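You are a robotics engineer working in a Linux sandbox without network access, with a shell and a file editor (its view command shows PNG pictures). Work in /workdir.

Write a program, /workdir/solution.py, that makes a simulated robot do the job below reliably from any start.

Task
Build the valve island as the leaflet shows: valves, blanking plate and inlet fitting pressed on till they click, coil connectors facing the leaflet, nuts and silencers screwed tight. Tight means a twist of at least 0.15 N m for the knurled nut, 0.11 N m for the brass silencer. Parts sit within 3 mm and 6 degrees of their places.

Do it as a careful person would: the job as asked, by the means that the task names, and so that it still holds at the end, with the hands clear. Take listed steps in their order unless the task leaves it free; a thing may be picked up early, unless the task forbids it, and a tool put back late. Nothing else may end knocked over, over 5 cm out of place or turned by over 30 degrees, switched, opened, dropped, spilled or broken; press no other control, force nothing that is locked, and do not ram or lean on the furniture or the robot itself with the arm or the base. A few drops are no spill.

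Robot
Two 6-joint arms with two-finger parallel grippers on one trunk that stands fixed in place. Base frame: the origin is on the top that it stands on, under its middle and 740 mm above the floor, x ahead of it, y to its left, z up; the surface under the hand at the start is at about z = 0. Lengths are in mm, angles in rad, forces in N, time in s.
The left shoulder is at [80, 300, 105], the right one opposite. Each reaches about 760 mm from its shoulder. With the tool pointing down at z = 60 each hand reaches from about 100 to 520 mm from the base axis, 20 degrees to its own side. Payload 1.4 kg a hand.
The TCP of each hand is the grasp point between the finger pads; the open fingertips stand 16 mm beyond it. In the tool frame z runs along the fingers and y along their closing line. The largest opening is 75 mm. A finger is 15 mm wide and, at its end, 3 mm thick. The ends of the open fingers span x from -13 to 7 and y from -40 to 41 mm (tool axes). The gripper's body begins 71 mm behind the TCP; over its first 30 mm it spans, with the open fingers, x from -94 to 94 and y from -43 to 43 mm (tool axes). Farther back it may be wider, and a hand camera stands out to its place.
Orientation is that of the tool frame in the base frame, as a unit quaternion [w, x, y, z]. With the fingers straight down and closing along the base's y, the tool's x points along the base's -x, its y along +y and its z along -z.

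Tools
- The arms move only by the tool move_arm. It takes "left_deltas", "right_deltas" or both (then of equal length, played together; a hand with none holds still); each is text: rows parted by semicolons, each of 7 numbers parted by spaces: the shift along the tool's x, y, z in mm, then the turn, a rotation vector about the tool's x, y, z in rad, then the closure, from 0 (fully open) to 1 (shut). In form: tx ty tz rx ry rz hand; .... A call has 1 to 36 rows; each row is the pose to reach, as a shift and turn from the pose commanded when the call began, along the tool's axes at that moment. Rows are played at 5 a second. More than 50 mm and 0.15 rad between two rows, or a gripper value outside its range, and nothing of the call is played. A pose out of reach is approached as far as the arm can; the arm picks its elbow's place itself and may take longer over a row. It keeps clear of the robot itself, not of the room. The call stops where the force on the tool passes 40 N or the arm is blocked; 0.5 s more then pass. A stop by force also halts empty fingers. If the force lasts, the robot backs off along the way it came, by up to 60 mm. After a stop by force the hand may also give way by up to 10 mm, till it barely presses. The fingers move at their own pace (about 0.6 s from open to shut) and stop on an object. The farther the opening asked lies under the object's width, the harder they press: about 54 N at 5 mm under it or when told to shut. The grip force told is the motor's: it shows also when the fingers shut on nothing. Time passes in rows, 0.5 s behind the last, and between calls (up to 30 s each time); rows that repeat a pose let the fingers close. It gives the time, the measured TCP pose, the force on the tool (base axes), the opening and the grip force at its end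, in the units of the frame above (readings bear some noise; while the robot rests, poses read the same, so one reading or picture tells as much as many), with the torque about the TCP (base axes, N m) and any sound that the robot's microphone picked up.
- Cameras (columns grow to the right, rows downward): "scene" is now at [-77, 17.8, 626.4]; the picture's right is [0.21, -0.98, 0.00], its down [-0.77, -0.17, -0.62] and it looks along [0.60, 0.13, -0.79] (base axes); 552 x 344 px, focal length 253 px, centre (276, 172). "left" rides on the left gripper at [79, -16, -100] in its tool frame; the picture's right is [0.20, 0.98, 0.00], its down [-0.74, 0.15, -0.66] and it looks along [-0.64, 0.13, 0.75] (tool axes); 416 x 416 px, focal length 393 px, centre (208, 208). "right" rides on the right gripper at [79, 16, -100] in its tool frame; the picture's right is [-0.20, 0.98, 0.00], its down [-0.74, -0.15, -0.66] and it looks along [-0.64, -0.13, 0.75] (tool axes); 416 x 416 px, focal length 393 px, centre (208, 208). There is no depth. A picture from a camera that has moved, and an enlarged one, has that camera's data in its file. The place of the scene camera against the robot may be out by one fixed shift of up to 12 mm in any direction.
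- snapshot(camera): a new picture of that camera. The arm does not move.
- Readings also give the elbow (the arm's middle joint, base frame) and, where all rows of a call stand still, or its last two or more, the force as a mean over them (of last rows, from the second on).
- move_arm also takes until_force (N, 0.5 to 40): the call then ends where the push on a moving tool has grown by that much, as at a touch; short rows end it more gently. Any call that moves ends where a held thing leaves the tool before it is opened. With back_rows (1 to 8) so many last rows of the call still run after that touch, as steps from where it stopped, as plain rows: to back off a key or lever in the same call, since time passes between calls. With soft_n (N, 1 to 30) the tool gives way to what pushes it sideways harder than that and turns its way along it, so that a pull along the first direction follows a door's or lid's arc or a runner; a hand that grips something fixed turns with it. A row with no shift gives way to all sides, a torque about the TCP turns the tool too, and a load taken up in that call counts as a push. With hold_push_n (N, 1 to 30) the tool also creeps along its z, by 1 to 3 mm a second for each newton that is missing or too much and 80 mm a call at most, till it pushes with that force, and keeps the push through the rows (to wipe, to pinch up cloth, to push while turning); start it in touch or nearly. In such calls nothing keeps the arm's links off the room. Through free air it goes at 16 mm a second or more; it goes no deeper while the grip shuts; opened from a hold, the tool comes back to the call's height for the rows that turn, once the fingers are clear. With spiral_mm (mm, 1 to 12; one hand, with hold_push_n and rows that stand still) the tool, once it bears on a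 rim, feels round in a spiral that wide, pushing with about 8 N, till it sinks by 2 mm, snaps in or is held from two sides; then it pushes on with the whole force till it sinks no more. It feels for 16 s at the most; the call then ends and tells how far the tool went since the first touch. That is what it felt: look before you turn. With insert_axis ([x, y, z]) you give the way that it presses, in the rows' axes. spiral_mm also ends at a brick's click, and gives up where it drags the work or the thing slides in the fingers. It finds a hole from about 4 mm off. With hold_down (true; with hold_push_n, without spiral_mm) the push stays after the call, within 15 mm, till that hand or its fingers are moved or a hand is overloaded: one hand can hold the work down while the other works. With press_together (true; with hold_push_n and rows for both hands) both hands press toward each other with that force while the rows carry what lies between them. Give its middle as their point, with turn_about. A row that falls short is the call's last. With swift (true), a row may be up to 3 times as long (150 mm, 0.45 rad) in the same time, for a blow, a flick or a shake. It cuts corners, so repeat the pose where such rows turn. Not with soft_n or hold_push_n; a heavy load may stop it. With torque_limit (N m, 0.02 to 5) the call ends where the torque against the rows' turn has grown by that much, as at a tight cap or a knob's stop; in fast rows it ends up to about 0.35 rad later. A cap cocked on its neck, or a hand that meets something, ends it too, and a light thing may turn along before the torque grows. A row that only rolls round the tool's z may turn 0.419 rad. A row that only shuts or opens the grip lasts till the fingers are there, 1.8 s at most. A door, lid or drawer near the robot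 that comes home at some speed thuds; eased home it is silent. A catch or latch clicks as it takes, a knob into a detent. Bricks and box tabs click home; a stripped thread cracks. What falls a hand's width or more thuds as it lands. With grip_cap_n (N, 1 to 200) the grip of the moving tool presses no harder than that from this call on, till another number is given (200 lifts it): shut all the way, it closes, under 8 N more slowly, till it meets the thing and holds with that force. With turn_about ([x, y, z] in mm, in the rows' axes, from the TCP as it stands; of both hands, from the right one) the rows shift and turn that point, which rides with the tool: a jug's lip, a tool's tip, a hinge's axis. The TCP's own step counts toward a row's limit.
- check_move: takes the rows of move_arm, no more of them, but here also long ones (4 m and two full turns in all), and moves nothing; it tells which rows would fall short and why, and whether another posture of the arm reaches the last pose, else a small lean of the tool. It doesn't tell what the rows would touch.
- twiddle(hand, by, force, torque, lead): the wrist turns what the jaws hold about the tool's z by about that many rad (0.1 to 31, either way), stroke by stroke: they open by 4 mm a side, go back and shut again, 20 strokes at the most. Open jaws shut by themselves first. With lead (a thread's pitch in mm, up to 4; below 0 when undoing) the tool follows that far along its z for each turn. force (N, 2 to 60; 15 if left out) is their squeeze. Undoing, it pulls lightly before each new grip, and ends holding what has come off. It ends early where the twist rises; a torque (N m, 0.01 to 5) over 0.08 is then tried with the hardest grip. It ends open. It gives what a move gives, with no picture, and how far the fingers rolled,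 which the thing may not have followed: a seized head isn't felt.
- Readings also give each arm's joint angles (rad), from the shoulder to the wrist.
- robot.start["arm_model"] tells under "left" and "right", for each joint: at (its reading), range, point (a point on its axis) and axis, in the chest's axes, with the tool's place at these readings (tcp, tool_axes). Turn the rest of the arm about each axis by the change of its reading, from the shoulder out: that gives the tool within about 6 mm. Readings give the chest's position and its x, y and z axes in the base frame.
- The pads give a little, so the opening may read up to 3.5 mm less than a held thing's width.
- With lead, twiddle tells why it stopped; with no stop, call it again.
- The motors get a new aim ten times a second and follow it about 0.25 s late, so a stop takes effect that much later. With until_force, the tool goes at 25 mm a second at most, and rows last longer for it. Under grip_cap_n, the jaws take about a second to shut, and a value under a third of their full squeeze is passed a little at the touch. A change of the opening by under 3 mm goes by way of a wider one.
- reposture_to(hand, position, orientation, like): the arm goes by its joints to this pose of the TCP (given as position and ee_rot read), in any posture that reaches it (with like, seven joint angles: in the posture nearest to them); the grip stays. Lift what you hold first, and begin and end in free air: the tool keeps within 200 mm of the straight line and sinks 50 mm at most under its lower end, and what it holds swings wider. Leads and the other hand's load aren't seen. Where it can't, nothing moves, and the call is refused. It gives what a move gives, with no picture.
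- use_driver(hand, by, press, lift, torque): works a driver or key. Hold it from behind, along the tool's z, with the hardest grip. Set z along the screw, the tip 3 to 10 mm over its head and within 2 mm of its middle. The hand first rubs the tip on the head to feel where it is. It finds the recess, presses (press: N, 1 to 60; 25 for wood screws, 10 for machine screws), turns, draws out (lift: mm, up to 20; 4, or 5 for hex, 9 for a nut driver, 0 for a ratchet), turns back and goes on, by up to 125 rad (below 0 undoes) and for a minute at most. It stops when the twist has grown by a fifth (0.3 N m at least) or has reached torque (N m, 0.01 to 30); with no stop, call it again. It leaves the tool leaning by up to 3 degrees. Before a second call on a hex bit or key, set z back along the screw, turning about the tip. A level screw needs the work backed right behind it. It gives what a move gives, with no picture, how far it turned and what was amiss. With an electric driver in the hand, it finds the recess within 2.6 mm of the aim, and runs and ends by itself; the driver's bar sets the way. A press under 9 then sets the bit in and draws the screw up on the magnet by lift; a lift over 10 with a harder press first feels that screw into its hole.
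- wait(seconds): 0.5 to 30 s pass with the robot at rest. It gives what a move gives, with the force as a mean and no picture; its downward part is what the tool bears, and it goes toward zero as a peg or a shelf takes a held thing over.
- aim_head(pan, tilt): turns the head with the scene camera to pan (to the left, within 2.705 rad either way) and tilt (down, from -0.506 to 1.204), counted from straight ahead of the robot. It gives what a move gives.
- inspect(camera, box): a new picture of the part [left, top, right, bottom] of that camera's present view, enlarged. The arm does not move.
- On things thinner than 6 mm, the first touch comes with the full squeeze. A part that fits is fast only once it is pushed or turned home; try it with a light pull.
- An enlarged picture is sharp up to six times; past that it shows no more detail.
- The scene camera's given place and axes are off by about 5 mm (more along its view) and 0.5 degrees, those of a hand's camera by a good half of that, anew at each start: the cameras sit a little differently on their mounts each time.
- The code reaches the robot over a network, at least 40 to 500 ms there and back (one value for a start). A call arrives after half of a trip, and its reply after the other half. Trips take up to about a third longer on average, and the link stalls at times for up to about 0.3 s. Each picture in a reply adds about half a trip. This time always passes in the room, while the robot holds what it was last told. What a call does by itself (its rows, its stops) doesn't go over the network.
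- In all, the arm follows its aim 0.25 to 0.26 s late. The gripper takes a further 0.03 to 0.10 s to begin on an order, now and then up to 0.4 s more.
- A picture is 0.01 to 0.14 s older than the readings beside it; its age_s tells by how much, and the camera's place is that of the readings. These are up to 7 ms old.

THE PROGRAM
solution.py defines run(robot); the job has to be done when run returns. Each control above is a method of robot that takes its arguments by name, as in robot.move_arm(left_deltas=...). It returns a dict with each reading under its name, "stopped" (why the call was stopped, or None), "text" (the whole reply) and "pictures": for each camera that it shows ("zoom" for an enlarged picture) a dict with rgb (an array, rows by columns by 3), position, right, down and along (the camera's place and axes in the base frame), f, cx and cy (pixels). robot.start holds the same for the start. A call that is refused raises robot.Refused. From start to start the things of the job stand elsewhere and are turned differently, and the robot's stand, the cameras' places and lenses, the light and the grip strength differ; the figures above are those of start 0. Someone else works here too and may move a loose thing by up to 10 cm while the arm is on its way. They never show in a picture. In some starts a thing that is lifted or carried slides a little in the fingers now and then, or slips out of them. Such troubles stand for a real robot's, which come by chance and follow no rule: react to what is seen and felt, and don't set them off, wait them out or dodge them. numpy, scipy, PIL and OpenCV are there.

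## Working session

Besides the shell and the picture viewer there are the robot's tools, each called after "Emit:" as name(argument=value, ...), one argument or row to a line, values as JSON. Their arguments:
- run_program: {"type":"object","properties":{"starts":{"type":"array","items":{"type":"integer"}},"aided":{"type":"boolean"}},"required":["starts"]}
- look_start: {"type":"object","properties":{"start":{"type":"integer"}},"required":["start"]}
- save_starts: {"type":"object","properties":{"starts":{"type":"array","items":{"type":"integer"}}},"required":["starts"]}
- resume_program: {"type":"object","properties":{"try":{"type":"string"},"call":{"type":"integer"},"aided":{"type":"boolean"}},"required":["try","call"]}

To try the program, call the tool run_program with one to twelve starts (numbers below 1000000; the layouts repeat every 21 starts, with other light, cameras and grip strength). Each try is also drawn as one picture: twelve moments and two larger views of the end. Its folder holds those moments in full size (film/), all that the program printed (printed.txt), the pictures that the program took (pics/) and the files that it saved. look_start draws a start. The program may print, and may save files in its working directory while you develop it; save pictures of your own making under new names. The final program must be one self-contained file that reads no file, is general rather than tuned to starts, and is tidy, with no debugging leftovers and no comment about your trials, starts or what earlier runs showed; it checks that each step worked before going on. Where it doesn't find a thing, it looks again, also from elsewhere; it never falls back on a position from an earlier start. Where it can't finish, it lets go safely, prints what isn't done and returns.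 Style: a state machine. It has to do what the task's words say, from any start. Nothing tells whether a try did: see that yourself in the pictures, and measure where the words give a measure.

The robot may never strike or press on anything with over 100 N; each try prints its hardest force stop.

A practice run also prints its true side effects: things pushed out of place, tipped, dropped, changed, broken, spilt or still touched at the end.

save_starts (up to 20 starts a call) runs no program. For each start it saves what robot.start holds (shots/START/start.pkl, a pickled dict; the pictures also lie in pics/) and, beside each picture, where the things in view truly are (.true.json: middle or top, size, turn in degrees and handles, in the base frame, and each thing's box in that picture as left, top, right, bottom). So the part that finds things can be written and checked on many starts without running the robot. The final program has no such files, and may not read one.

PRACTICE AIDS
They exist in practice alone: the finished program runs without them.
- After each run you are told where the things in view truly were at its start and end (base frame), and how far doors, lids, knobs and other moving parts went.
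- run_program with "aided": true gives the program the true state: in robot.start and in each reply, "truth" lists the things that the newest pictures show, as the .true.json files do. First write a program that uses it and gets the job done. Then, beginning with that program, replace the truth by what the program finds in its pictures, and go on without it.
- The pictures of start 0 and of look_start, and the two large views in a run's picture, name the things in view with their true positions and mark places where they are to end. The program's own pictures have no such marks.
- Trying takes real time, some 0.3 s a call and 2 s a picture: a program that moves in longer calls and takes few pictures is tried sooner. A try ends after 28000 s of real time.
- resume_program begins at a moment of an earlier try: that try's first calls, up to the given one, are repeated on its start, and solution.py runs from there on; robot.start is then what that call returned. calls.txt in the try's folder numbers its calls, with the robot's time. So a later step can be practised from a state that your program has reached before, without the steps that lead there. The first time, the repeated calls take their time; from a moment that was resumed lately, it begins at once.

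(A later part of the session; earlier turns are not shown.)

```bash
cd /workdir; cut -c1-330 tmp/dry2.txt; for s in 0 3 4 5 1 13; do echo "--- $s"; grep -B3 TROUBLE runs/035_start$s/log.txt | grep -v "^   #\|^--" | cut -c1-200 | head -12; done
```

```text
12 timeout
13 140s done 16 moves 22 blu0(3)<19>> coi-10w(3)>
14 36s done 0 moves 7 PUSH:red@617/t40/96r PUSH:gre@627/t40/72r sil-15w> !!no clear way for the left arm !!no clear way for the left arm
15 14s done 4 moves 8 PUSH:fit@353/t0/136 !!no view for the right hand !!no view for the right hand !!no view for the right hand
16 3s done 0 moves 3 !!no view for the left hand !!no view for the left hand !!no view for the left hand
17 44s done 0 moves 8 CAL PUSH:blu@380/t0/24r silO0 !!no clear way for the left arm silO0 !!no clear way for the left arm silO0 !!no clear way for the left arm
18 18s done 16 moves 26 nut30(2)> PUSH:coi@655/t56/144r coi30w> PUSH:coi@696/t64/184r
19 timeout
--- 0
locate 0.89 [-6.0 1.7 6.6 -0.4 -0.2 0.4]
TROUBLE the yellow can't be pushed
locate 0.92 [-4.6 1.7 4.6 -0.1 -0.7 0.2]
TROUBLE the yellow can't be pushed
locate 0.88 [-6.7 1.4 6.8 -0.3 -0.1 0.1]
TROUBLE the yellow can't be pushed
locate 0.70 [-5.5 -0.1 5.7 -0.1 -0.7 -0.1]
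TROUBLE the yellow can't be pushed
--- 3
  !139 right hand would fall short: row 11, 12, 13, 14, 15 (row 11: joint 4 at its end (1 is at the shoulder); short by 3.0 mm and 3.176 rad; another posture of the arm reaches the last pose)
  !140 right hand would fall short: row 14, 15, 16 (row 14: joint 4 at its end (1 is at the shoulder); short by 10.0 mm and 2.81 rad; another posture of the arm reaches the last pose)
TROUBLE no clear way for the right arm
  !166 stopped in row 17 (right hand): the held thing left the tool; the commanded pose is now the measured one
TROUBLE the right arm was stopped: stopped in row 17 (right hand): the held thing left the tool; the commanded pose is now the measured one
  !190 right hand would fall short: row 11, 12, 13, 14 (row 11: joint 6 at its end (1 is at the shoulder); short by 2.0 mm and 2.286 rad; another posture of the arm reaches the last pose)
  !191 right hand would fall short: row 13, 14, 15 (row 13: joint 6 at its end (1 is at the shoulder); short by 8.0 mm and 2.548 rad; another posture of the arm reaches the last pose)
TROUBLE no clear way for the right arm
  !205 stopped in row 12 (right hand): the held thing left the tool; the commanded pose is now the measured one
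TROUBLE the right arm was stopped: stopped in row 12 (right hand): the held thing left the tool; the commanded pose is now the measured one
--- 4
  !94 right hand would fall short: row 13, 14, 15, 16, 17, 18, 19, 20, 21 (row 13: joint 6 at its end (1 is at the shoulder); short by 1.0 mm and 2.094 rad; another posture of the arm reaches the last
  !95 right hand would fall short: row 14 (row 14: joint 6 at its end (1 is at the shoulder); short by 15.0 mm and 3.91 rad; another posture of the arm reaches the last pose)
TROUBLE no clear way for the right arm
  !114 right hand would fall short: row 12, 13, 14, 15, 16, 17, 18, 19, 20 (row 12: joint 6 at its end (1 is at the shoulder); short by 1.0 mm and 2.094 rad; another posture of the arm reaches the las
  !115 right hand would fall short: row 13 (row 13: joint 6 at its end (1 is at the shoulder); short by 14.0 mm and 3.91 rad; another posture of the arm reaches the last pose)
TROUBLE no clear way for the right arm
  !134 right hand would fall short: row 12, 13, 14, 15, 16, 17, 18, 19, 20 (row 12: joint 6 at its end (1 is at the shoulder); short by 1.0 mm and 2.094 rad; another posture of the arm reaches the las
  !135 right hand would fall short: row 13 (row 13: joint 6 at its end (1 is at the shoulder); short by 14.0 mm and 3.91 rad; another posture of the arm reaches the last pose)
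TROUBLE no clear way for the right arm
  !154 right hand would fall short: row 12, 13, 14, 15, 16, 17, 18, 19, 20 (row 12: joint 6 at its end (1 is at the shoulder); short by 1.0 mm and 2.094 rad; another posture of the arm reaches the las
  !155 right hand would fall short: row 13 (row 13: joint 6 at its end (1 is at the shoulder); short by 15.0 mm and 3.91 rad; another posture of the arm reaches the last pose)
TROUBLE no clear way for the right arm
--- 5
  !146 right hand would fall short: row 12, 13, 14, 15, 16 (row 12: joint 6 at its end (1 is at the shoulder); short by 4.0 mm and 2.566 rad; another posture of the arm reaches the last pose)
  !147 right hand would fall short: row 13, 14, 15, 16 (row 13: joint 6 at its end (1 is at the shoulder); short by 9.0 mm and 2.827 rad; another posture of the arm reaches the last pose)
TROUBLE no clear way for the right arm
  !173 stopped in row 17 (right hand): the held thing left the tool; the commanded pose is now the measured one
TROUBLE the right arm was stopped: stopped in row 17 (right hand): the held thing left the tool; the commanded pose is now the measured one
  !197 right hand would fall short: row 11, 12, 13, 14 (row 11: joint 6 at its end (1 is at the shoulder); short by 4.0 mm and 2.286 rad; another posture of the arm reaches the last pose)
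  !198 right hand would fall short: row 13, 14, 15 (row 13: joint 6 at its end (1 is at the shoulder); short by 8.0 mm and 2.548 rad; another posture of the arm reaches the last pose)
TROUBLE no clear way for the right arm
  !212 stopped in row 11 (right hand): the held thing left the tool; the commanded pose is now the measured one
TROUBLE the right arm was stopped: stopped in row 11 (right hand): the held thing left the tool; the commanded pose is now the measured one
--- 1
  !267 left hand would fall short: row 11, 12, 13, 14, 15 (row 11: joint 6 at its end (1 is at the shoulder); short by 2.0 mm and 2.251 rad; another posture of the arm reaches the last pose)
  !268 left hand would fall short: row 14, 15, 16 (row 14: joint 6 at its end (1 is at the shoulder); short by 13.0 mm and 2.548 rad; another posture of the arm reaches the last pose)
TROUBLE no clear way for the left arm
  !293 stopped in row 17 (left hand): the held thing left the tool; the commanded pose is now the measured one
TROUBLE the left arm was stopped: stopped in row 17 (left hand): the held thing left the tool; the commanded pose is now the measured one
--- 13
  !124 right hand would fall short: row 11, 12, 13, 14, 15 (row 11: joint 4, 6 at its end (1 is at the shoulder); short by 4.0 mm and 2.548 rad; another posture of the arm reaches the last pose)
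  !125 right hand would fall short: row 13, 14, 15, 16 (row 13: joint 6 at its end (1 is at the shoulder); short by 8.0 mm and 2.827 rad; another posture of the arm reaches the last pose)
TROUBLE no clear way for the right arm
  !151 stopped in row 17 (right hand): the held thing left the tool; the commanded pose is now the measured one
TROUBLE the right arm was stopped: stopped in row 17 (right hand): the held thing left the tool; the commanded pose is now the measured one
  !175 right hand would fall short: row 12, 13, 14, 15 (row 12: joint 6 at its end (1 is at the shoulder); short by 14.0 mm and 2.234 rad; another posture of the arm reaches the last pose)
  !176 right hand would fall short: row 15, 16 (row 15: joint 6 at its end (1 is at the shoulder); short by 8.0 mm and 2.269 rad; another posture of the arm reaches the last pose)
TROUBLE no clear way for the right arm
  !189 stopped in row 10 (right hand): the held thing left the tool; the commanded pose is now the measured one
TROUBLE the right arm was stopped: stopped in row 10 (right hand): the held thing left the tool; the commanded pose is now the measured one
```

```bash
cd /workdir && grep -A40 "^== 12[0-9]" runs/035_start3/log.txt | cut -c1-260 | head -30; echo; bash lg 035_start3 141 45; grep -A1 "^  !9[45]" runs/035_start4/log.txt | cut -c1-330
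```

```text
== 142 t161 CHOOSE silencer
== 142 t161 VERIFY silencer
  !143 every row is in reach
sight 0.91 409 [-0.6 0.2 0.0 -0.2 -0.2 0.1]
island 0.91 411 [-0.1 -0.0 -0.6 0.1 0.1 -0.1]
seated 0.92 [-0.0 0.0 4.1 0.1 0.0 9.2]
== 147 t165 SCREW silencer
strokes 210.00 0.00
  !148 every row is in reach
stroke 0.04 15.60 [-1.4 0.6 1.2 0.4 0.1 1.2]
stroke -0.01 15.60 [-2.2 1.2 -0.8 0.4 0.4 1.2]
stroke 0.02 15.60 [-1.7 0.5 -0.5 0.3 0.3 1.2]
stroke 0.02 15.60 [-1.5 0.5 -0.7 0.2 0.3 1.2]
  !166 stopped in row 17 (right hand): the held thing left the tool; the commanded pose is now the measured one
TROUBLE the right arm was stopped: stopped in row 17 (right hand): the held thing left the tool; the commanded pose is now the measured one
== 166 t220 RECOVER silencer
== 168 t224 CHOOSE silencer
== 168 t224 VERIFY silencer
island 0.94 707 [-0.5 -0.4 -0.2 -0.3 0.5 0.1]
seated 0.90 [-0.3 -0.3 0.0 0.5 -0.4 0.6]
== 170 t224 SCREW silencer
strokes 210.00 0.00
  !172 right hand would fall short: row 11, 12 (row 11: joint 6 at its end (1 is at the shoulder); short by 7.0 mm and 2.548 rad; another posture of the arm reaches the l
  !173 right hand would fall short: row 12, 13, 14 (row 12: joint 6 at its end (1 is at the shoulder); short by 7.0 mm and 2.548 rad; another posture of the arm reaches t
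  !174 right hand would fall short: row 12, 13, 14 (row 12: joint 6 at its end (1 is at the shoulder); short by 6.0 mm and 2.531 rad; another posture of the arm reaches t
  !175 right hand would fall short: row 13, 14, 15, 16 (row 13: joint 4 at its end (1 is at the shoulder); short by 9.0 mm and 3.944 rad; another posture of the arm reach
  !176 right hand would fall short: row 13, 14, 15 (row 13: joint 6 at its end (1 is at the shoulder); short by 12.0 mm and 2.566 rad; another posture of the arm reaches 
  !177 right hand would fall short: row 11, 12, 13, 14, 15 (row 11: joint 6 at its end (1 is at the shoulder); short by 2.0 mm and 2.286 rad; another posture of the arm r
  !178 right hand would fall short: row 13, 14, 15 (row 13: joint 6 at its end (1 is at the shoulder); short by 10.0 mm and 2.566 rad; another posture of the arm reaches 
  !179 right hand would fall short: row 13, 14, 15 (row 13: joint 6 at its end (1 is at the shoulder); short by 11.0 mm and 2.531 rad; another posture of the arm reaches 
  !180 right hand would fall short: row 11, 12, 13, 14 (row 11: joint 6 at its end (1 is at the shoulder); short by 2.0 mm and 2.286 rad; another posture of the arm reach
  !181 right hand would fall short: row 13, 14, 15 (row 13: joint 6 at its end (1 is at the shoulder); short by 8.0 mm and 2.548 rad; another posture of the arm reaches t
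  !182 right hand would fall short: row 11, 12 (row 11: joint 6 at its end (1 is at the shoulder); short by 7.0 mm and 2.548 rad; another posture of the arm reaches the l
  !183 right hand would fall short: row 12, 13, 14 (row 12: joint 6 at its end (1 is at the shoulder); short by 7.0 mm and 2.548 rad; another posture of the arm reaches t
  !184 right hand would fall short: row 12, 13, 14 (row 12: joint 6 at its end (1 is at the shoulder); short by 6.0 mm and 2.531 rad; another posture of the arm reaches t
  !185 right hand would fall short: row 13, 14, 15, 16 (row 13: joint 4 at its end (1 is at the shoulder); short by 9.0 mm and 3.944 rad; another posture of the arm reach
  !186 right hand would fall short: row 13, 14, 15 (row 13: joint 6 at its end (1 is at the shoulder); short by 12.0 mm and 2.566 rad; another posture of the arm reaches 
  !187 right hand would fall short: row 11, 12, 13, 14, 15 (row 11: joint 6 at its end (1 is at the shoulder); short by 2.0 mm and 2.286 rad; another posture of the arm r
  !188 right hand would fall short: row 13, 14, 15 (row 13: joint 6 at its end (1 is at the shoulder); short by 10.0 mm and 2.566 rad; another posture of the arm reaches 
  !189 right hand would fall short: row 13, 14, 15 (row 13: joint 6 at its end (1 is at the shoulder); short by 11.0 mm and 2.531 rad; another posture of the arm reaches 
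  !190 right hand would fall short: row 11, 12, 13, 14 (row 11: joint 6 at its end (1 is at the shoulder); short by 2.0 mm and 2.286 rad; another posture of the arm reach
  !191 right hand would fall short: row 13, 14, 15 (row 13: joint 6 at its end (1 is at the shoulder); short by 8.0 mm and 2.548 rad; another posture of the arm reaches t
TROUBLE no clear way for the right arm
== 191 t226 RECOVER silencer
== 193 t231 CHOOSE silencer
  !94 right hand would fall short: row 13, 14, 15, 16, 17, 18, 19, 20, 21 (row 13: joint 6 at its end (1 is at the shoulder); short by 1.0 mm and 2.094 rad; another posture of the arm reaches the last pose)
   #95 check_move 17 t None F None M None w None None None
  !95 right hand would fall short: row 14 (row 14: joint 6 at its end (1 is at the shoulder); short by 15.0 mm and 3.91 rad; another posture of the arm reaches the last pose)
TROUBLE no clear way for the right arm
```

```bash
cd /workdir && for x in 3:166 3:205 5:173 5:212 1:293 13:151 13:189; do grep "^   #${x#*:} " runs/035_start${x%:*}/log.txt; done; bash lg 035_start0 40 70 | grep -v "in reach"
```

```text
   #166 move_arm 17 t 220.90 F (1.10 -0.70 0.00) M (0.02 0.09 0.02) w 0.00 42.10 (307.80 -112.70 67.20)
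   #205 move_arm 17 t 250.30 F (-2.20 -0.10 -1.80) M (-0.02 -0.01 -0.01) w 0.00 42.30 (312.40 -94.20 67.40)
   #173 move_arm 17 t 258.40 F (-0.40 -0.30 0.70) M (0.02 0.03 -0.02) w 0.00 38.70 (308.80 -117.50 67.20)
   #212 move_arm 17 t 290.60 F (-0.20 -0.10 -2.00) M (-0.02 -0.02 -0.02) w 0.00 36.20 (314.90 -99.90 69.50)
   #293 move_arm 17 t 385.30 F (-1.70 0.40 -0.30) M (-0.01 0.00 0.00) w 0.00 29.30 (463.30 249.00 73.30)
   #151 move_arm 17 t 253.90 F (-1.80 -0.90 -0.90) M (-0.03 0.03 -0.01) w 0.00 22.20 (233.10 -100.90 71.20)
   #189 move_arm 17 t 286.00 F (0.20 1.00 -0.10) M (-0.02 -0.02 -0.02) w 0.00 40.40 (229.90 -77.60 71.10)
== 49 t55 CHOOSE 
hemmed in green [540.1 255.0 33.2]
== 49 t55 EXAMINE silencer
examine green ((0.52 [0.3 0.0 0.2 0.0 0.1 -0.3]))
== 52 t62 CHOOSE silencer
hemmed in green [540.4 255.0 33.4]
== 52 t62 FETCH green valve
fetch left green tilt -20.00 width 26 31.00 2.50 False
locate 0.79 [0.7 2.4 1.4 -0.1 -0.0 0.4]
locate 0.77 [-0.9 -0.6 -0.4 -0.5 0.3 0.2]
at grip [-0.2 1.0 -0.3 -0.2 -0.1 -0.1]
load 0.72 [0.2 -1.6 -0.3 0.1 -0.7 -0.4] 25.40
== 79 t96 SET_DOWN green valve
load 0.75 [-0.2 0.1 0.5 -0.1 0.1 0.0] 25.40
set down [-1.5 -1.6 -1.1 -0.7 0.7 -0.1]
== 87 t111 EXAMINE green valve
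examine green ((0.52 [-0.5 -1.2 -0.7 0.6 -0.7 2.1]))
== 90 t114 CHOOSE green valve
hemmed in yellow [763.9 348.6 33.1]
== 90 t114 EXAMINE silencer
examine yellow ((0.55 [5.1 1.9 0.1 0.0 0.2 0.8]))
== 93 t120 CHOOSE silencer
hemmed in yellow [769.1 350.5 33.1]
== 93 t120 PUSH silencer
locate 0.89 [-6.0 1.7 6.6 -0.4 -0.2 0.4]
TROUBLE the yellow can't be pushed
== 98 t131 RECOVER silencer
== 100 t140 CHOOSE silencer
hemmed in yellow [763.1 352.4 39.7]
== 100 t140 EXAMINE silencer
examine yellow ((0.59 [5.8 -1.3 -6.5 0.4 0.2 -0.4]))
== 103 t145 CHOOSE silencer
hemmed in yellow [769.0 350.9 33.2]
== 103 t145 PUSH silencer
locate 0.92 [-4.6 1.7 4.6 -0.1 -0.7 0.2]
TROUBLE the yellow can't be pushed
== 107 t154 RECOVER silencer
== 109 t163 CHOOSE silencer
hemmed in yellow [764.1 352.6 37.8]
== 109 t163 EXAMINE silencer
examine yellow ((0.55 [5.7 -2.0 -4.6 0.1 0.7 0.1]))
== 112 t167 CHOOSE silencer
hemmed in yellow [770.2 350.5 33.2]
== 112 t167 PUSH silencer
locate 0.88 [-6.7 1.4 6.8 -0.3 -0.1 0.1]
TROUBLE the yellow can't be pushed
== 116 t176 RECOVER silencer
== 118 t186 CHOOSE silencer
hemmed in yellow [763.5 352.1 40.0]
== 118 t186 EXAMINE silencer
examine yellow ()
== 121 t190 SEARCH silencer
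== 126 t200 CHOOSE silencer
hemmed in yellow [761.0 347.3 33.1]
== 126 t200 EXAMINE silencer
examine yellow ((0.56 [8.7 6.5 0.1 0.1 0.2 0.9]))
== 129 t206 CHOOSE silencer
```

```bash
cd /workdir && cat src/g_*.py; sed -n 1,60p src/f_*.py
```

```text
# ----------------------------------------------------------------------------------------------------------
# Finding the loose parts
# ----------------------------------------------------------------------------------------------------------

# Each material's tones against the table's: in full light, in shade, and their spread. Chrome mirrors any.
MATERIALS = {
    "table": ((0.12, 0, 0), (-0.6, 0.02, 0), (0.12, 0.05, 0.03)),
    "white": ((0.45, -0.33, -0.03), (0.9, -0.35, -0.03), (0.18, 0.06, 0.03)),
    "steel": ((0.1, -0.37, -0.035), (-0.25, -0.1, -0.01), (0.28, 0.06, 0.03)),
    "grey": ((-0.3, -0.35, -0.05), (-0.8, -0.15, -0.03), (0.15, 0.06, 0.03)),
    "black": ((-0.8, -0.3, -0.04), (-1.5, 0.05, 0), (0.22, 0.13, 0.045)),
    "blue": ((-0.25, -1.25, -0.07), (-1.05, -0.7, -0.11), (0.25, 0.15, 0.06)),
    "azure": ((0.2, -1.15, 0), (-0.7, -1.0, -0.09), (0.2, 0.15, 0.06)),
    "green": ((-0.4, -0.58, 0.48), (-1.15, -0.2, 0.33), (0.25, 0.13, 0.1)),
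    "red": ((-0.45, 0.7, -0.47), (-1.2, 0.9, -0.4), (0.25, 0.18, 0.07)),
    "orange": ((-0.1, 0.6, -0.24), (-0.9, 0.65, -0.17), (0.2, 0.15, 0.05)),
    "yellow": ((-0.15, 0.75, 0.32), (-0.85, 1.1, 0.38), (0.25, 0.2, 0.08)),
    "bronze": ((0.15, 0.28, 0.08), (-0.8, 0.4, 0.09), (0.2, 0.07, 0.03)),
    "brass": ((-0.2, 0.5, 0.15), (-0.9, 0.9, 0.24), (0.3, 0.18, 0.06)),
}
COLOURLESS = ("white", "steel", "grey", "black")
DOUBTFUL, CERTAIN = 0.1, 0.22


def table_colour(picture, M):
    """The table's colour to this camera, taken from beside the manifold."""
    pixels = plane_pixels(picture, M, np.arange(-220, 221, 6), np.r_[-130:-70:4, 65:100:4]).reshape(-1, 2)
    colours = sample(picture.rgb, pixels[None, picture.shows(pixels)])[0] + 1.0
    colours = colours[colours[:, 0] > 0.6 * np.percentile(colours[:, 0], 80)]
    return np.median(colours, 0).astype(np.float32)


def fill(canvas, pixels, value):
    cv2.fillConvexPoly(canvas, cv2.convexHull((pixels.clip(-2e4, 2e4) * 16).astype(np.int32)), value, shift=4)


def window(image, corner, shape):
    return cv2.warpAffine(image, np.c_[np.eye(2), -corner], tuple(shape[::-1]), flags=cv2.INTER_NEAREST)


def disc(radius):
    return cv2.getStructuringElement(cv2.MORPH_ELLIPSE, (2 * int(radius) + 1,) * 2)


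class Evidence:
    """For each material, a map of how much each pixel speaks for it (up to 1) or against it (down to -1)."""

    def __init__(self, picture, table, centre, known):
        self.full, self.known = picture, known
        self.picture = picture = picture.reduced(min(1.0, 0.8 / picture.scale(centre)))
        self.scale = picture.scale(centre)
        ratio = picture.rgb / table
        tones = np.log(ratio + 0.05) @ TONES
        bare = (np.abs(tones[..., 1:]) < [0.12, 0.06]).all(-1, keepdims=True) * ratio[..., 1:2] ** 2 + np.float32(1e-5)
        around = (2 * int(45 * self.scale) + 1,) * 2
        ratio = ratio * cv2.blur(bare, around)[..., None] / cv2.blur((ratio - 1) * (bare - 1e-5) + bare, around)
        tones = np.log((ratio + 0.12) / 1.12) @ TONES
        likely = {}
        for name, (light, shade, spread) in MATERIALS.items():
            x, way = ((tones - light) / spread).astype(np.float32), np.float32(np.subtract(shade, light) / spread)
            x -= np.clip(x @ way / (way @ way), 0, 1)[..., None] * way
            likely[name] = (1 + np.sum(x * x, -1) / 5) ** -3
        likely["steel"] = np.maximum(likely["steel"], 0.8 * likely["white"])
        best = np.max(list(likely.values()), 0) + 0.02
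        table = likely.pop("table") / best
        self.for_, self.table = {name: p / best for name, p in likely.items()}, table
        self.for_["chrome"] = np.maximum(self.for_["steel"], 0.3 * (1 - table))
        self.covered = np.zeros(table.shape, bool)
        for shape, T, margin in known:
            self.explain(shape, T, margin)
        wide = cv2.morphologyEx(np.uint8((table < 0.5) & ~self.covered), cv2.MORPH_OPEN, disc(32 * self.scale))
        self.strike(cv2.dilate(wide, disc(3 * self.scale)) > 0, COLOURLESS)

    def strike(self, mask, names):
        self.covered |= mask
        self.maps = {}
        for name in names:
            self.for_[name][mask] = 0

    def explain(self, shape, T, margin):
        """Takes away what a known thing accounts for."""
        for colour in {s.colour for s in shape.solids}:
            mask = np.zeros(self.table.shape, np.uint8)
            for solid in shape.solids:
                corners = apply(T, solid.corners)
                if solid.colour == colour and ((corners - self.picture.eye) @ self.picture.camera[:3, 2]).max() > 30:
                    fill(mask, self.picture.project(corners), 1)
            if mask.any():
                names = self.for_ if colour == "any" else (*COLOURLESS, colour or "black")
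                self.strike(cv2.dilate(mask, disc(margin * self.scale + 0.5)) > 0, names)

    def __getitem__(self, name):
        if name not in self.maps:
            strange = (1 - np.maximum(self.for_[name], self.table)) * ~self.covered
            self.maps[name] = self.for_[name] - (name != "chrome") * (self.table + 0.3 * strange)
        return self.maps[name]

    def paint(self, shape, T):
        """The shape's materials, a small canvas with their numbers from 1 on, and its corner in the picture."""
        eye, k = apply(inv(T), self.picture.eye), shape.stack_axis
        patches = [(s.corners, s.colour) for s in sorted(shape.solids, key=lambda s: -abs(eye[k] - s.centre[k]))]
        patches = [(self.picture.project(apply(T, ring)), name) for ring, name in patches + shape.seen_marks(eye)]
        pixels, names = np.vstack([p for p, _ in patches]), sorted({name for _, name in patches})
        corner = np.floor(pixels.min(0))
        canvas = np.zeros((pixels.max(0) - corner + 2).clip(1, 400).astype(int)[::-1], np.uint8)
        for patch, name in patches:
            fill(canvas, patch - corner - 0.4 * unit(patch - patch.mean(0)), names.index(name) + 1)
        return names, canvas, corner

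    def match(self, shape, T, span=0.0):
        """Slides a shape over the table by up to span mm. Gives its best score in mm2, its area and its pose there."""
        (names, canvas, corner), n = self.paint(shape, T), int(span * self.scale)
        scores = sum(cv2.matchTemplate(window(self[name], corner - n, np.add(canvas.shape, 2 * n)),
                                       np.float32(canvas == i + 1), cv2.TM_CCORR) for i, name in enumerate(names))
        middle = apply(T, shape.centre)
        moved = self.picture.on_level(self.picture.project(middle) + cv2.minMaxLoc(scores)[3] - n, middle[2]) - middle
        return scores.max() / self.scale ** 2, np.count_nonzero(canvas) / self.scale ** 2, shift(*moved) @ T

    def stands_out(self, shape, T):
        """From 0 to 1, how far the shape is ringed by bare table."""
        (_, canvas, corner), n = self.paint(shape, T), int(5 * self.scale) + 2
        inside = np.pad(np.uint8(canvas > 0), n)
        ring = cv2.dilate(inside, disc(n)) > cv2.dilate(inside, disc(n / 2))
        return float(window(self.table, corner - n, ring.shape)[ring].mean()) if ring.any() else 0.0

    def denies(self, shape, T):
        """Whether the picture shows bare table where the shape should be."""
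        _, canvas, corner = self.paint(shape, T)
        return canvas.any() and window(self.table, corner, canvas.shape)[canvas > 0].mean() > 0.75

    def seeds(self, kind):
        """The places over the table where there is a patch of this part's colour."""
        shape = SHAPES[kind]
        blurred = cv2.GaussianBlur(self[MAIN_COLOUR[kind]].clip(0), (0, 0), 0.25 * shape.radius * self.scale)
        peaks = (blurred > 0.3) & (blurred >= cv2.dilate(blurred, disc(0.7 * shape.radius * self.scale)))
        return self.picture.on_level(np.argwhere(peaks)[:, ::-1], min(0.7 * shape.high[2], 22))


class Part:
    """A loose part as it was last seen: the area in mm2 that spoke for it, and how well it fitted, from 0 to 1."""

    def __init__(self, kind, T, score, quality):
        self.kind, self.shape, self.T, self.score, self.quality = kind, SHAPES[kind], T, score, quality
        self.checked = self.spaced = False

    @property
    def middle(self):
        return apply(self.T, self.shape.centre)

    @property
    def merit(self):
        return self.score * self.quality

    def overlaps(self, other):
        return norm(self.middle - other.middle) < 14 or gap([(self.shape, self.T)], [(other.shape, other.T)], 0) < -3


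def guess_poses(evidence, kind, seed):
    """The few ways to lie near the seed that suit the picture's colours best."""
    shape, guesses = SHAPES[kind], []
    for rest in rest_poses(kind):
        yaws = [0] if kind in ROUND and abs(rest[2, 2]) > 0.9 else np.arange(12) * 30 * DEG
        guesses += [evidence.match(shape, pose(rz(yaw), seed * [1, 1, 0]) @ rest, 8 + 0.5 * shape.radius) for yaw in yaws]
    guesses.sort(key=lambda g: -g[0] * (1.2 if upright(g[2]) else 1))
    poses = []
    for score, area, T in guesses[:5]:
        if score > 0.15 * area and score > 0.75 * guesses[0][0]:
            for step in (0,) if kind in ROUND and abs(T[2, 2]) > 0.9 else (10, 4):
                middle = apply(T, shape.centre)
                turned = [pose(rz(a * DEG), middle - rz(a * DEG) @ middle) @ T for a in {-step, 0, step}]
                T = max((evidence.match(shape, U, 5) for U in turned), key=lambda g: g[0])[2]
            if all(norm(offset(T, other)[3:]) > 15 * DEG for other in poses):
                poses.append(T)
    return poses


def upright(T):
    return T[2, 2] > 0.95


def rate(evidence, kind, fit):
    score, area, _ = evidence.match(SHAPES[kind], fit.T)
    score *= fit.support * (1 if upright(fit.T) else 0.75)
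    ring = min(1.0, evidence.stands_out(SHAPES[kind], fit.T) / 0.6)
    return Part(kind, fit.T, score, score / max(area, 1) * ring ** (1.5 if MAIN_COLOUR[kind] in COLOURLESS else 0.5))


def find_parts(evidence, kinds, centre, radius):
    """The parts of these kinds that lie on the table and reach to within a radius of the centre."""
    candidates, found = [], []
    for kind in kinds:
        for seed in evidence.seeds(kind):
            if norm((seed - centre)[:2]) < radius + SHAPES[kind].radius:
                candidates += [(kind, fit_edges(SHAPES[kind], T, [evidence.full], [3, 3, 0.5, 0.004, 0.004, 0.08],
                                                evidence.known, reach=3, rounds=4))
                               for T in guess_poses(evidence, kind, seed)]
    while True:
        parts = [rate(evidence, kind, fit) for kind, fit in candidates]
        parts = [p for p in parts if p.quality > DOUBTFUL and not any(p.overlaps(other) for other in found)]
        if not parts:
            return found
        found.append(max(parts, key=lambda p: p.score))
        evidence.explain(found[-1].shape, found[-1].T, 2)


# ----------------------------------------------------------------------------------------------------------
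# Finding the manifold and reading the leaflet
# ----------------------------------------------------------------------------------------------------------

def plane_pixels(picture, T, xs, ys):
    """Where a grid in the x-y plane of the pose T lies in the picture."""
    x, y = np.meshgrid(xs, ys)
    return picture.project(apply(T, np.dstack([x, y, 0 * x])))


def search(shape, T, picture, point, span, turns=(0,), covers=(), grain=1.5):
    """The pose near T, turned about the vertical through a point and slid in the picture, that fits best."""
    found = []
    for turn in turns:
        turned = pose(rz(turn), point - rz(turn) @ point) @ T
        scores, slides = slide_scores(shape, turned, picture, span, grain, covers)
        best = np.unravel_index(scores.argmax(), scores.shape)
        found.append((scores[best], swing(turned, picture, point, slides[best])))
    return max(found, key=lambda f: f[0])[1]


def spot_manifold(picture):
    """A rough pose of the manifold, up to a half turn, from its row of dark gaskets; None if there is no such row."""
    grain = 4.0
    xs, ys = np.arange(-200, 1000, grain), np.arange(-800, 800, grain)
    plan = sample(picture.tones[..., 0], plane_pixels(picture, shift(z=DECK), xs, ys))
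    grid = np.dstack(np.meshgrid(*[np.arange(-38, 39) * grain] * 2))
    found = []
    for yaw in np.arange(0, math.pi, 5 * DEG):
        along, across = np.abs(grid @ rz(yaw)[:2, :2]).transpose(2, 0, 1)
        pitch = STATIONS[1] - STATIONS[0]
        inside = ((along < 2.5 * pitch + 8) & (across < 32)).astype(np.float32)
        stripes = inside * np.clip(-3 * np.cos(2 * math.pi * along / pitch), -1, 1).astype(np.float32)
        stripes -= inside * stripes.sum() / inside.sum()
        match, mean, square = (cv2.filter2D(image, -1, kernel / inside.sum())
                               for image, kernel in ((plan, stripes), (plan, inside), (plan * plan, inside)))
        match /= np.sqrt(np.maximum(square - mean * mean, 0) + 0.02)
        row, column = np.unravel_index(match.argmax(), match.shape)
        found.append((match.max(), pose(rz(yaw), (xs[column], ys[row], 0))))
    match, T = max(found, key=lambda f: f[0])
    return T if match > 0.45 else None


def fit_manifold(picture, rough):
    """The manifold's pose from one that spot_manifold gave, or None."""
    fits = [fit_edges(MANIFOLD, rough @ pose(rz(turn)) @ shift(-STATIONS[2]), [picture], [20, 20, 1, 0.005, 0.005, 0.1],
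                      reach=12, rounds=7) for turn in (0, math.pi)]
    best = max(fits, key=lambda f: f.support)
    trace("manifold", [f.support for f in fits])
    return best.T if best.support > 0.6 else None


def on_table(T, picture, point):
    """T levelled, and moved along the line of sight to one of its points till it stands on the table."""
    R = rz(yaw_of(T))
    return pose(R, picture.on_level(picture.project(apply(T, point)), point[2]) - R @ point)


def find_rack(picture, M):
    """The pose of the empty rack that is screwed down between the manifold and the leaflet, or None."""
```

```bash
cd /workdir && cat src/d_*.py
```

```text
# ----------------------------------------------------------------------------------------------------------
# Pictures, and fitting a shape's edges to them
# ----------------------------------------------------------------------------------------------------------

TONES = np.array([[0.33, 0.34, 0.33], [1.0, 0, -1.0], [-0.5, 1.0, -0.5]], np.float32).T


class Picture:
    """A picture, and its camera's pose in whatever frame the shapes are fitted in."""

    def __init__(self, data, camera=None):
        self.rgb, self.f = np.ascontiguousarray(data["rgb"]), float(data["f"])
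        self.middle = np.array([data["cx"], data["cy"]]) - 0.5
        self.size = np.array(self.rgb.shape[1::-1])
        if camera is None:
            u, _, v = np.linalg.svd(np.array([data["right"], data["down"], data["along"]]).T)
            camera = pose(u @ v, data["position"])
        self.camera = camera
        self._tones = None

    @property
    def eye(self):
        return self.camera[:3, 3]

    @property
    def tones(self):
        """Logarithmic brightness and two colour differences, so that edges count alike in light and shade."""
        if self._tones is None:
            tones = np.log(self.rgb.astype(np.float32) + 14) @ TONES
            self._tones = np.dstack([cv2.GaussianBlur(tones[..., 0], (0, 0), 0.7),
                                     cv2.GaussianBlur(tones[..., 1:], (0, 0), 1.1)])
        return self._tones

    def project(self, points):
        local = (np.asarray(points, float) - self.eye) @ self.camera[:3, :3]
        return self.middle + self.f * local[..., :2] / np.maximum(local[..., 2:], 1.0)

    def rays(self, pixels):
        xy = (np.asarray(pixels, float) - self.middle) / self.f
        return np.concatenate([xy, np.ones_like(xy[..., :1])], -1) @ self.camera[:3, :3].T

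    def on_level(self, pixels, z):
        rays = self.rays(pixels)
        return self.eye + rays * ((z - self.eye[2]) / np.minimum(rays[..., 2:], -1e-3))

    def shows(self, pixels, margin=0):
        return ((pixels >= margin) & (pixels <= self.size - 1 - margin)).all(-1)

    def scale(self, point):
        """Pixels to the mm at a point."""
        return self.f / max((point - self.eye) @ self.camera[:3, 2], 30.0)

    def reduced(self, factor):
        rgb = cv2.resize(self.rgb, None, fx=factor, fy=factor, interpolation=cv2.INTER_AREA)
        cx, cy = (self.middle + 0.5) * factor
        return Picture({"rgb": rgb, "f": self.f * factor, "cx": cx, "cy": cy}, self.camera)


def sample(image, pixels):
    return cv2.remap(image, np.asarray(pixels, np.float32), None, cv2.INTER_LINEAR, borderMode=cv2.BORDER_REPLICATE)


def edge_points(shape, T, picture, covers=(), spacing=5.0):
    """Points on the edges that the picture should show, and the edges' directions, in the shape's frame.

    covers: (shape, pose, margin) of the things that may be in the way.
    """
    eye = apply(inv(T), picture.eye)
    edges = shape.seen_edges(eye)
    way = edges[:, 1] - edges[:, 0]
    nearest = np.clip(np.sum((eye - edges[:, 0]) * way, 1) / np.sum(way * way, 1), 0, 1)
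    sight = edges[:, 0] + nearest[:, None] * way - eye
    share = norm(np.cross(way, unit(sight))) * picture.f / norm(sight) / spacing
    ends = np.cumsum(share)
    stops = np.arange(0.5, ends[-1])
    which = np.searchsorted(ends, stops)
    points = edges[which, 1] - way[which] * ((ends[which] - stops) / share[which])[:, None]
    keep = picture.shows(picture.project(apply(T, points)), 3)
    points, which = points[keep], which[keep]
    keep = ~shape.hides(points, eye, -0.08)
    for other, place, margin in covers:
        keep &= ~other.hides(apply(inv(place) @ T, points), apply(inv(place), picture.eye), margin)
    return points[keep] + edges[which[keep], 2], unit(way[which[keep]])


def edge_normals(picture, points, ways):
    pixels = picture.project(points)
    along = unit(picture.project(points + 0.1 * ways) - pixels)
    return pixels, np.c_[-along[:, 1], along[:, 0]]


def find_steps(picture, pixels, normals, reach):
    """The three strongest steps in tone across each edge point: their offsets in pixels and their strengths."""
    across = np.arange(-reach - 2, reach + 3)
    line = pixels[:, None] + across[None, :, None] * normals[:, None]
    side = np.c_[normals[:, 1], -normals[:, 0]][:, None]
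    profile = sum(sample(picture.tones, line + k * side) for k in (-1.6, 0, 1.6)) / 3
    step = norm(profile[:, 2:] - profile[:, :-2])
    before, here, after = step[:, :-2], step[:, 1:-1], step[:, 2:]
    strength = np.where((here >= before) & (here > after), here, 0)
    place = across[2:-2] + 0.5 * (before - after) / np.minimum(before - 2 * here + after, -1e-6)
    best = np.argsort(-strength, 1)[:, :3]
    return np.take_along_axis(place, best, 1), np.take_along_axis(strength, best, 1)


class Fit:
    """A fitted pose, the share of the edge points that found an edge, their number, and the pose's spread."""

    def __init__(self, T, support, count, spread):
        self.T, self.support, self.count, self.spread = T, support, count, spread


def fit_edges(shape, T, pictures, sigma, covers=(), reach=2.5, prior=None, rounds=5):
    """Moves the pose T till the shape's edges lie on those of the pictures.

    sigma: the spread of the prior pose (three shifts, three turns), or its 6 x 6 inverse covariance.
    reach: how far, in mm, the edges may lie from where T puts them.
    """
    prior = T if prior is None else prior
    sigma = np.asarray(sigma, float)
    stiffness = sigma if sigma.ndim == 2 else np.diag(sigma ** -2.0)
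    normal_matrix, support, count = stiffness, 0.0, 0
    for turn in range(rounds):
        views = []
        for picture in pictures:
            points, ways = edge_points(shape, T, picture, covers)
            if len(points) < 4:
                continue
            world = apply(T, points)
            pixels, normals = edge_normals(picture, world, ways @ T[:3, :3].T)
            scale = picture.scale(world.mean(0))
            fine = max(0.6, 0.1 * scale)
            width = fine * max(reach * scale / 2 / fine, 1) ** (1 - turn / max(rounds - 1, 1))
            places, strengths = find_steps(picture, pixels, normals, int(2.2 * width + 2))
            merit = np.clip((strengths - 0.02) / 0.06, 0, 1) * np.clip(strengths / 0.25, 0, 1) ** 0.5
            views.append((picture, points, pixels, normals, places, merit, width, fine))
        if not views:
            break
        for _ in range(3):
            normal_matrix, gradient = stiffness.copy(), -stiffness @ offset(T, prior)
            found = count = 0
            for picture, points, pixels, normals, places, merit, width, fine in views:
                world = apply(T, points)
                now = picture.project(world)
                misses = places - np.sum((now - pixels) * normals, 1)[:, None]
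                weights = merit / (1 + (misses / width) ** 2 / 2) ** 2
                pick = weights.argmax(1)[:, None]
                miss, weight = (np.take_along_axis(a, pick, 1)[:, 0] for a in (misses, weights))
                depth = (world - picture.eye) @ picture.camera[:3, 2]
                pull = np.c_[normals * picture.f, -np.sum(normals * (now - picture.middle), 1)]
                pull = pull @ picture.camera[:3, :3].T / depth[:, None]
                J = np.c_[pull, np.cross(world - T[:3, 3], pull)]
                found += np.sum((np.abs(miss) < 2 * fine) & (weight > 0.02))
                count += len(miss)
                weight = weight / (1.5 * width) ** 2
                normal_matrix += J.T @ (J * weight[:, None])
                gradient += J.T @ (weight * miss)
            T = nudge(T, np.linalg.solve(normal_matrix, gradient))
            support = found / count
    return Fit(T, support, count, np.linalg.inv(normal_matrix))


def slide_scores(shape, T, picture, span, grain, covers=()):
    """How well the shape's edges meet the picture's when slid by up to span mm, in steps of about grain mm.

    Gives the scores and, for each, the slide in pixels.
    """
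    points, ways = edge_points(shape, T, picture, covers, spacing=7.0)
    if len(points) < 10:
        return np.zeros((1, 1)), np.zeros((1, 1, 2))
    world = apply(T, points)
    pixels, normals = edge_normals(picture, world, ways @ T[:3, :3].T)
    scale = picture.scale(world.mean(0))
    k = max(1, int(round(grain * scale)))
    n = int(span * scale / k) + 1
    tones = picture.tones[:picture.size[1] // k * k, :picture.size[0] // k * k]
    small = cv2.resize(tones, tuple(picture.size // k), interpolation=cv2.INTER_AREA)
    gx, gy = (cv2.Sobel(small, cv2.CV_32F, *d, scale=0.25) for d in ((1, 0), (0, 1)))
    maps = []
    for a in np.arange(12) * math.pi / 12:
        across, along = norm(gx * math.cos(a) + gy * math.sin(a)), norm(gy * math.cos(a) - gx * math.sin(a))
        maps.append(np.pad(np.clip(across - 1.5 * along, 0, None) / (across + 0.15), n + 1))
    bins = np.round(np.arctan2(normals[:, 1], normals[:, 0]) * 12 / math.pi).astype(int) % 12
    scores = np.zeros((2 * n + 1, 2 * n + 1), np.float32)
    for (u, v), b in zip(((pixels + 0.5) // k).astype(int) + 1, bins):
        scores += maps[b][v:v + 2 * n + 1, u:u + 2 * n + 1]
    steps = np.arange(-n, n + 1) * k
    return scores / len(points), np.dstack(np.meshgrid(steps, steps))


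def swing(T, picture, point, slide):
    """T turned about the camera, so that a point moves in the picture by slide."""
    R = align(unit(point - picture.eye), unit(picture.rays(picture.project(point) + slide)))
    return pose(R, picture.eye - R @ picture.eye) @ T


def zoom_box(whole, points, margin):
    """The part of a camera's whole view that holds the points and a margin in mm, enlarged six times at most."""
    points = np.atleast_2d(points)
    pixels = whole.project(points)
    grow = margin * whole.scale(points.mean(0))
    low, high = (pixels.min(0) - grow).clip(0, whole.size), (pixels.max(0) + grow).clip(0, whole.size)
    half = whole.size / 2 * np.clip(((high - low) / whole.size).max(), 1 / 6, 1)
    centre = ((low + high) / 2).clip(half, whole.size - half)
    return [int(round(v)) for v in (*(centre - half), *(centre + half))]
```

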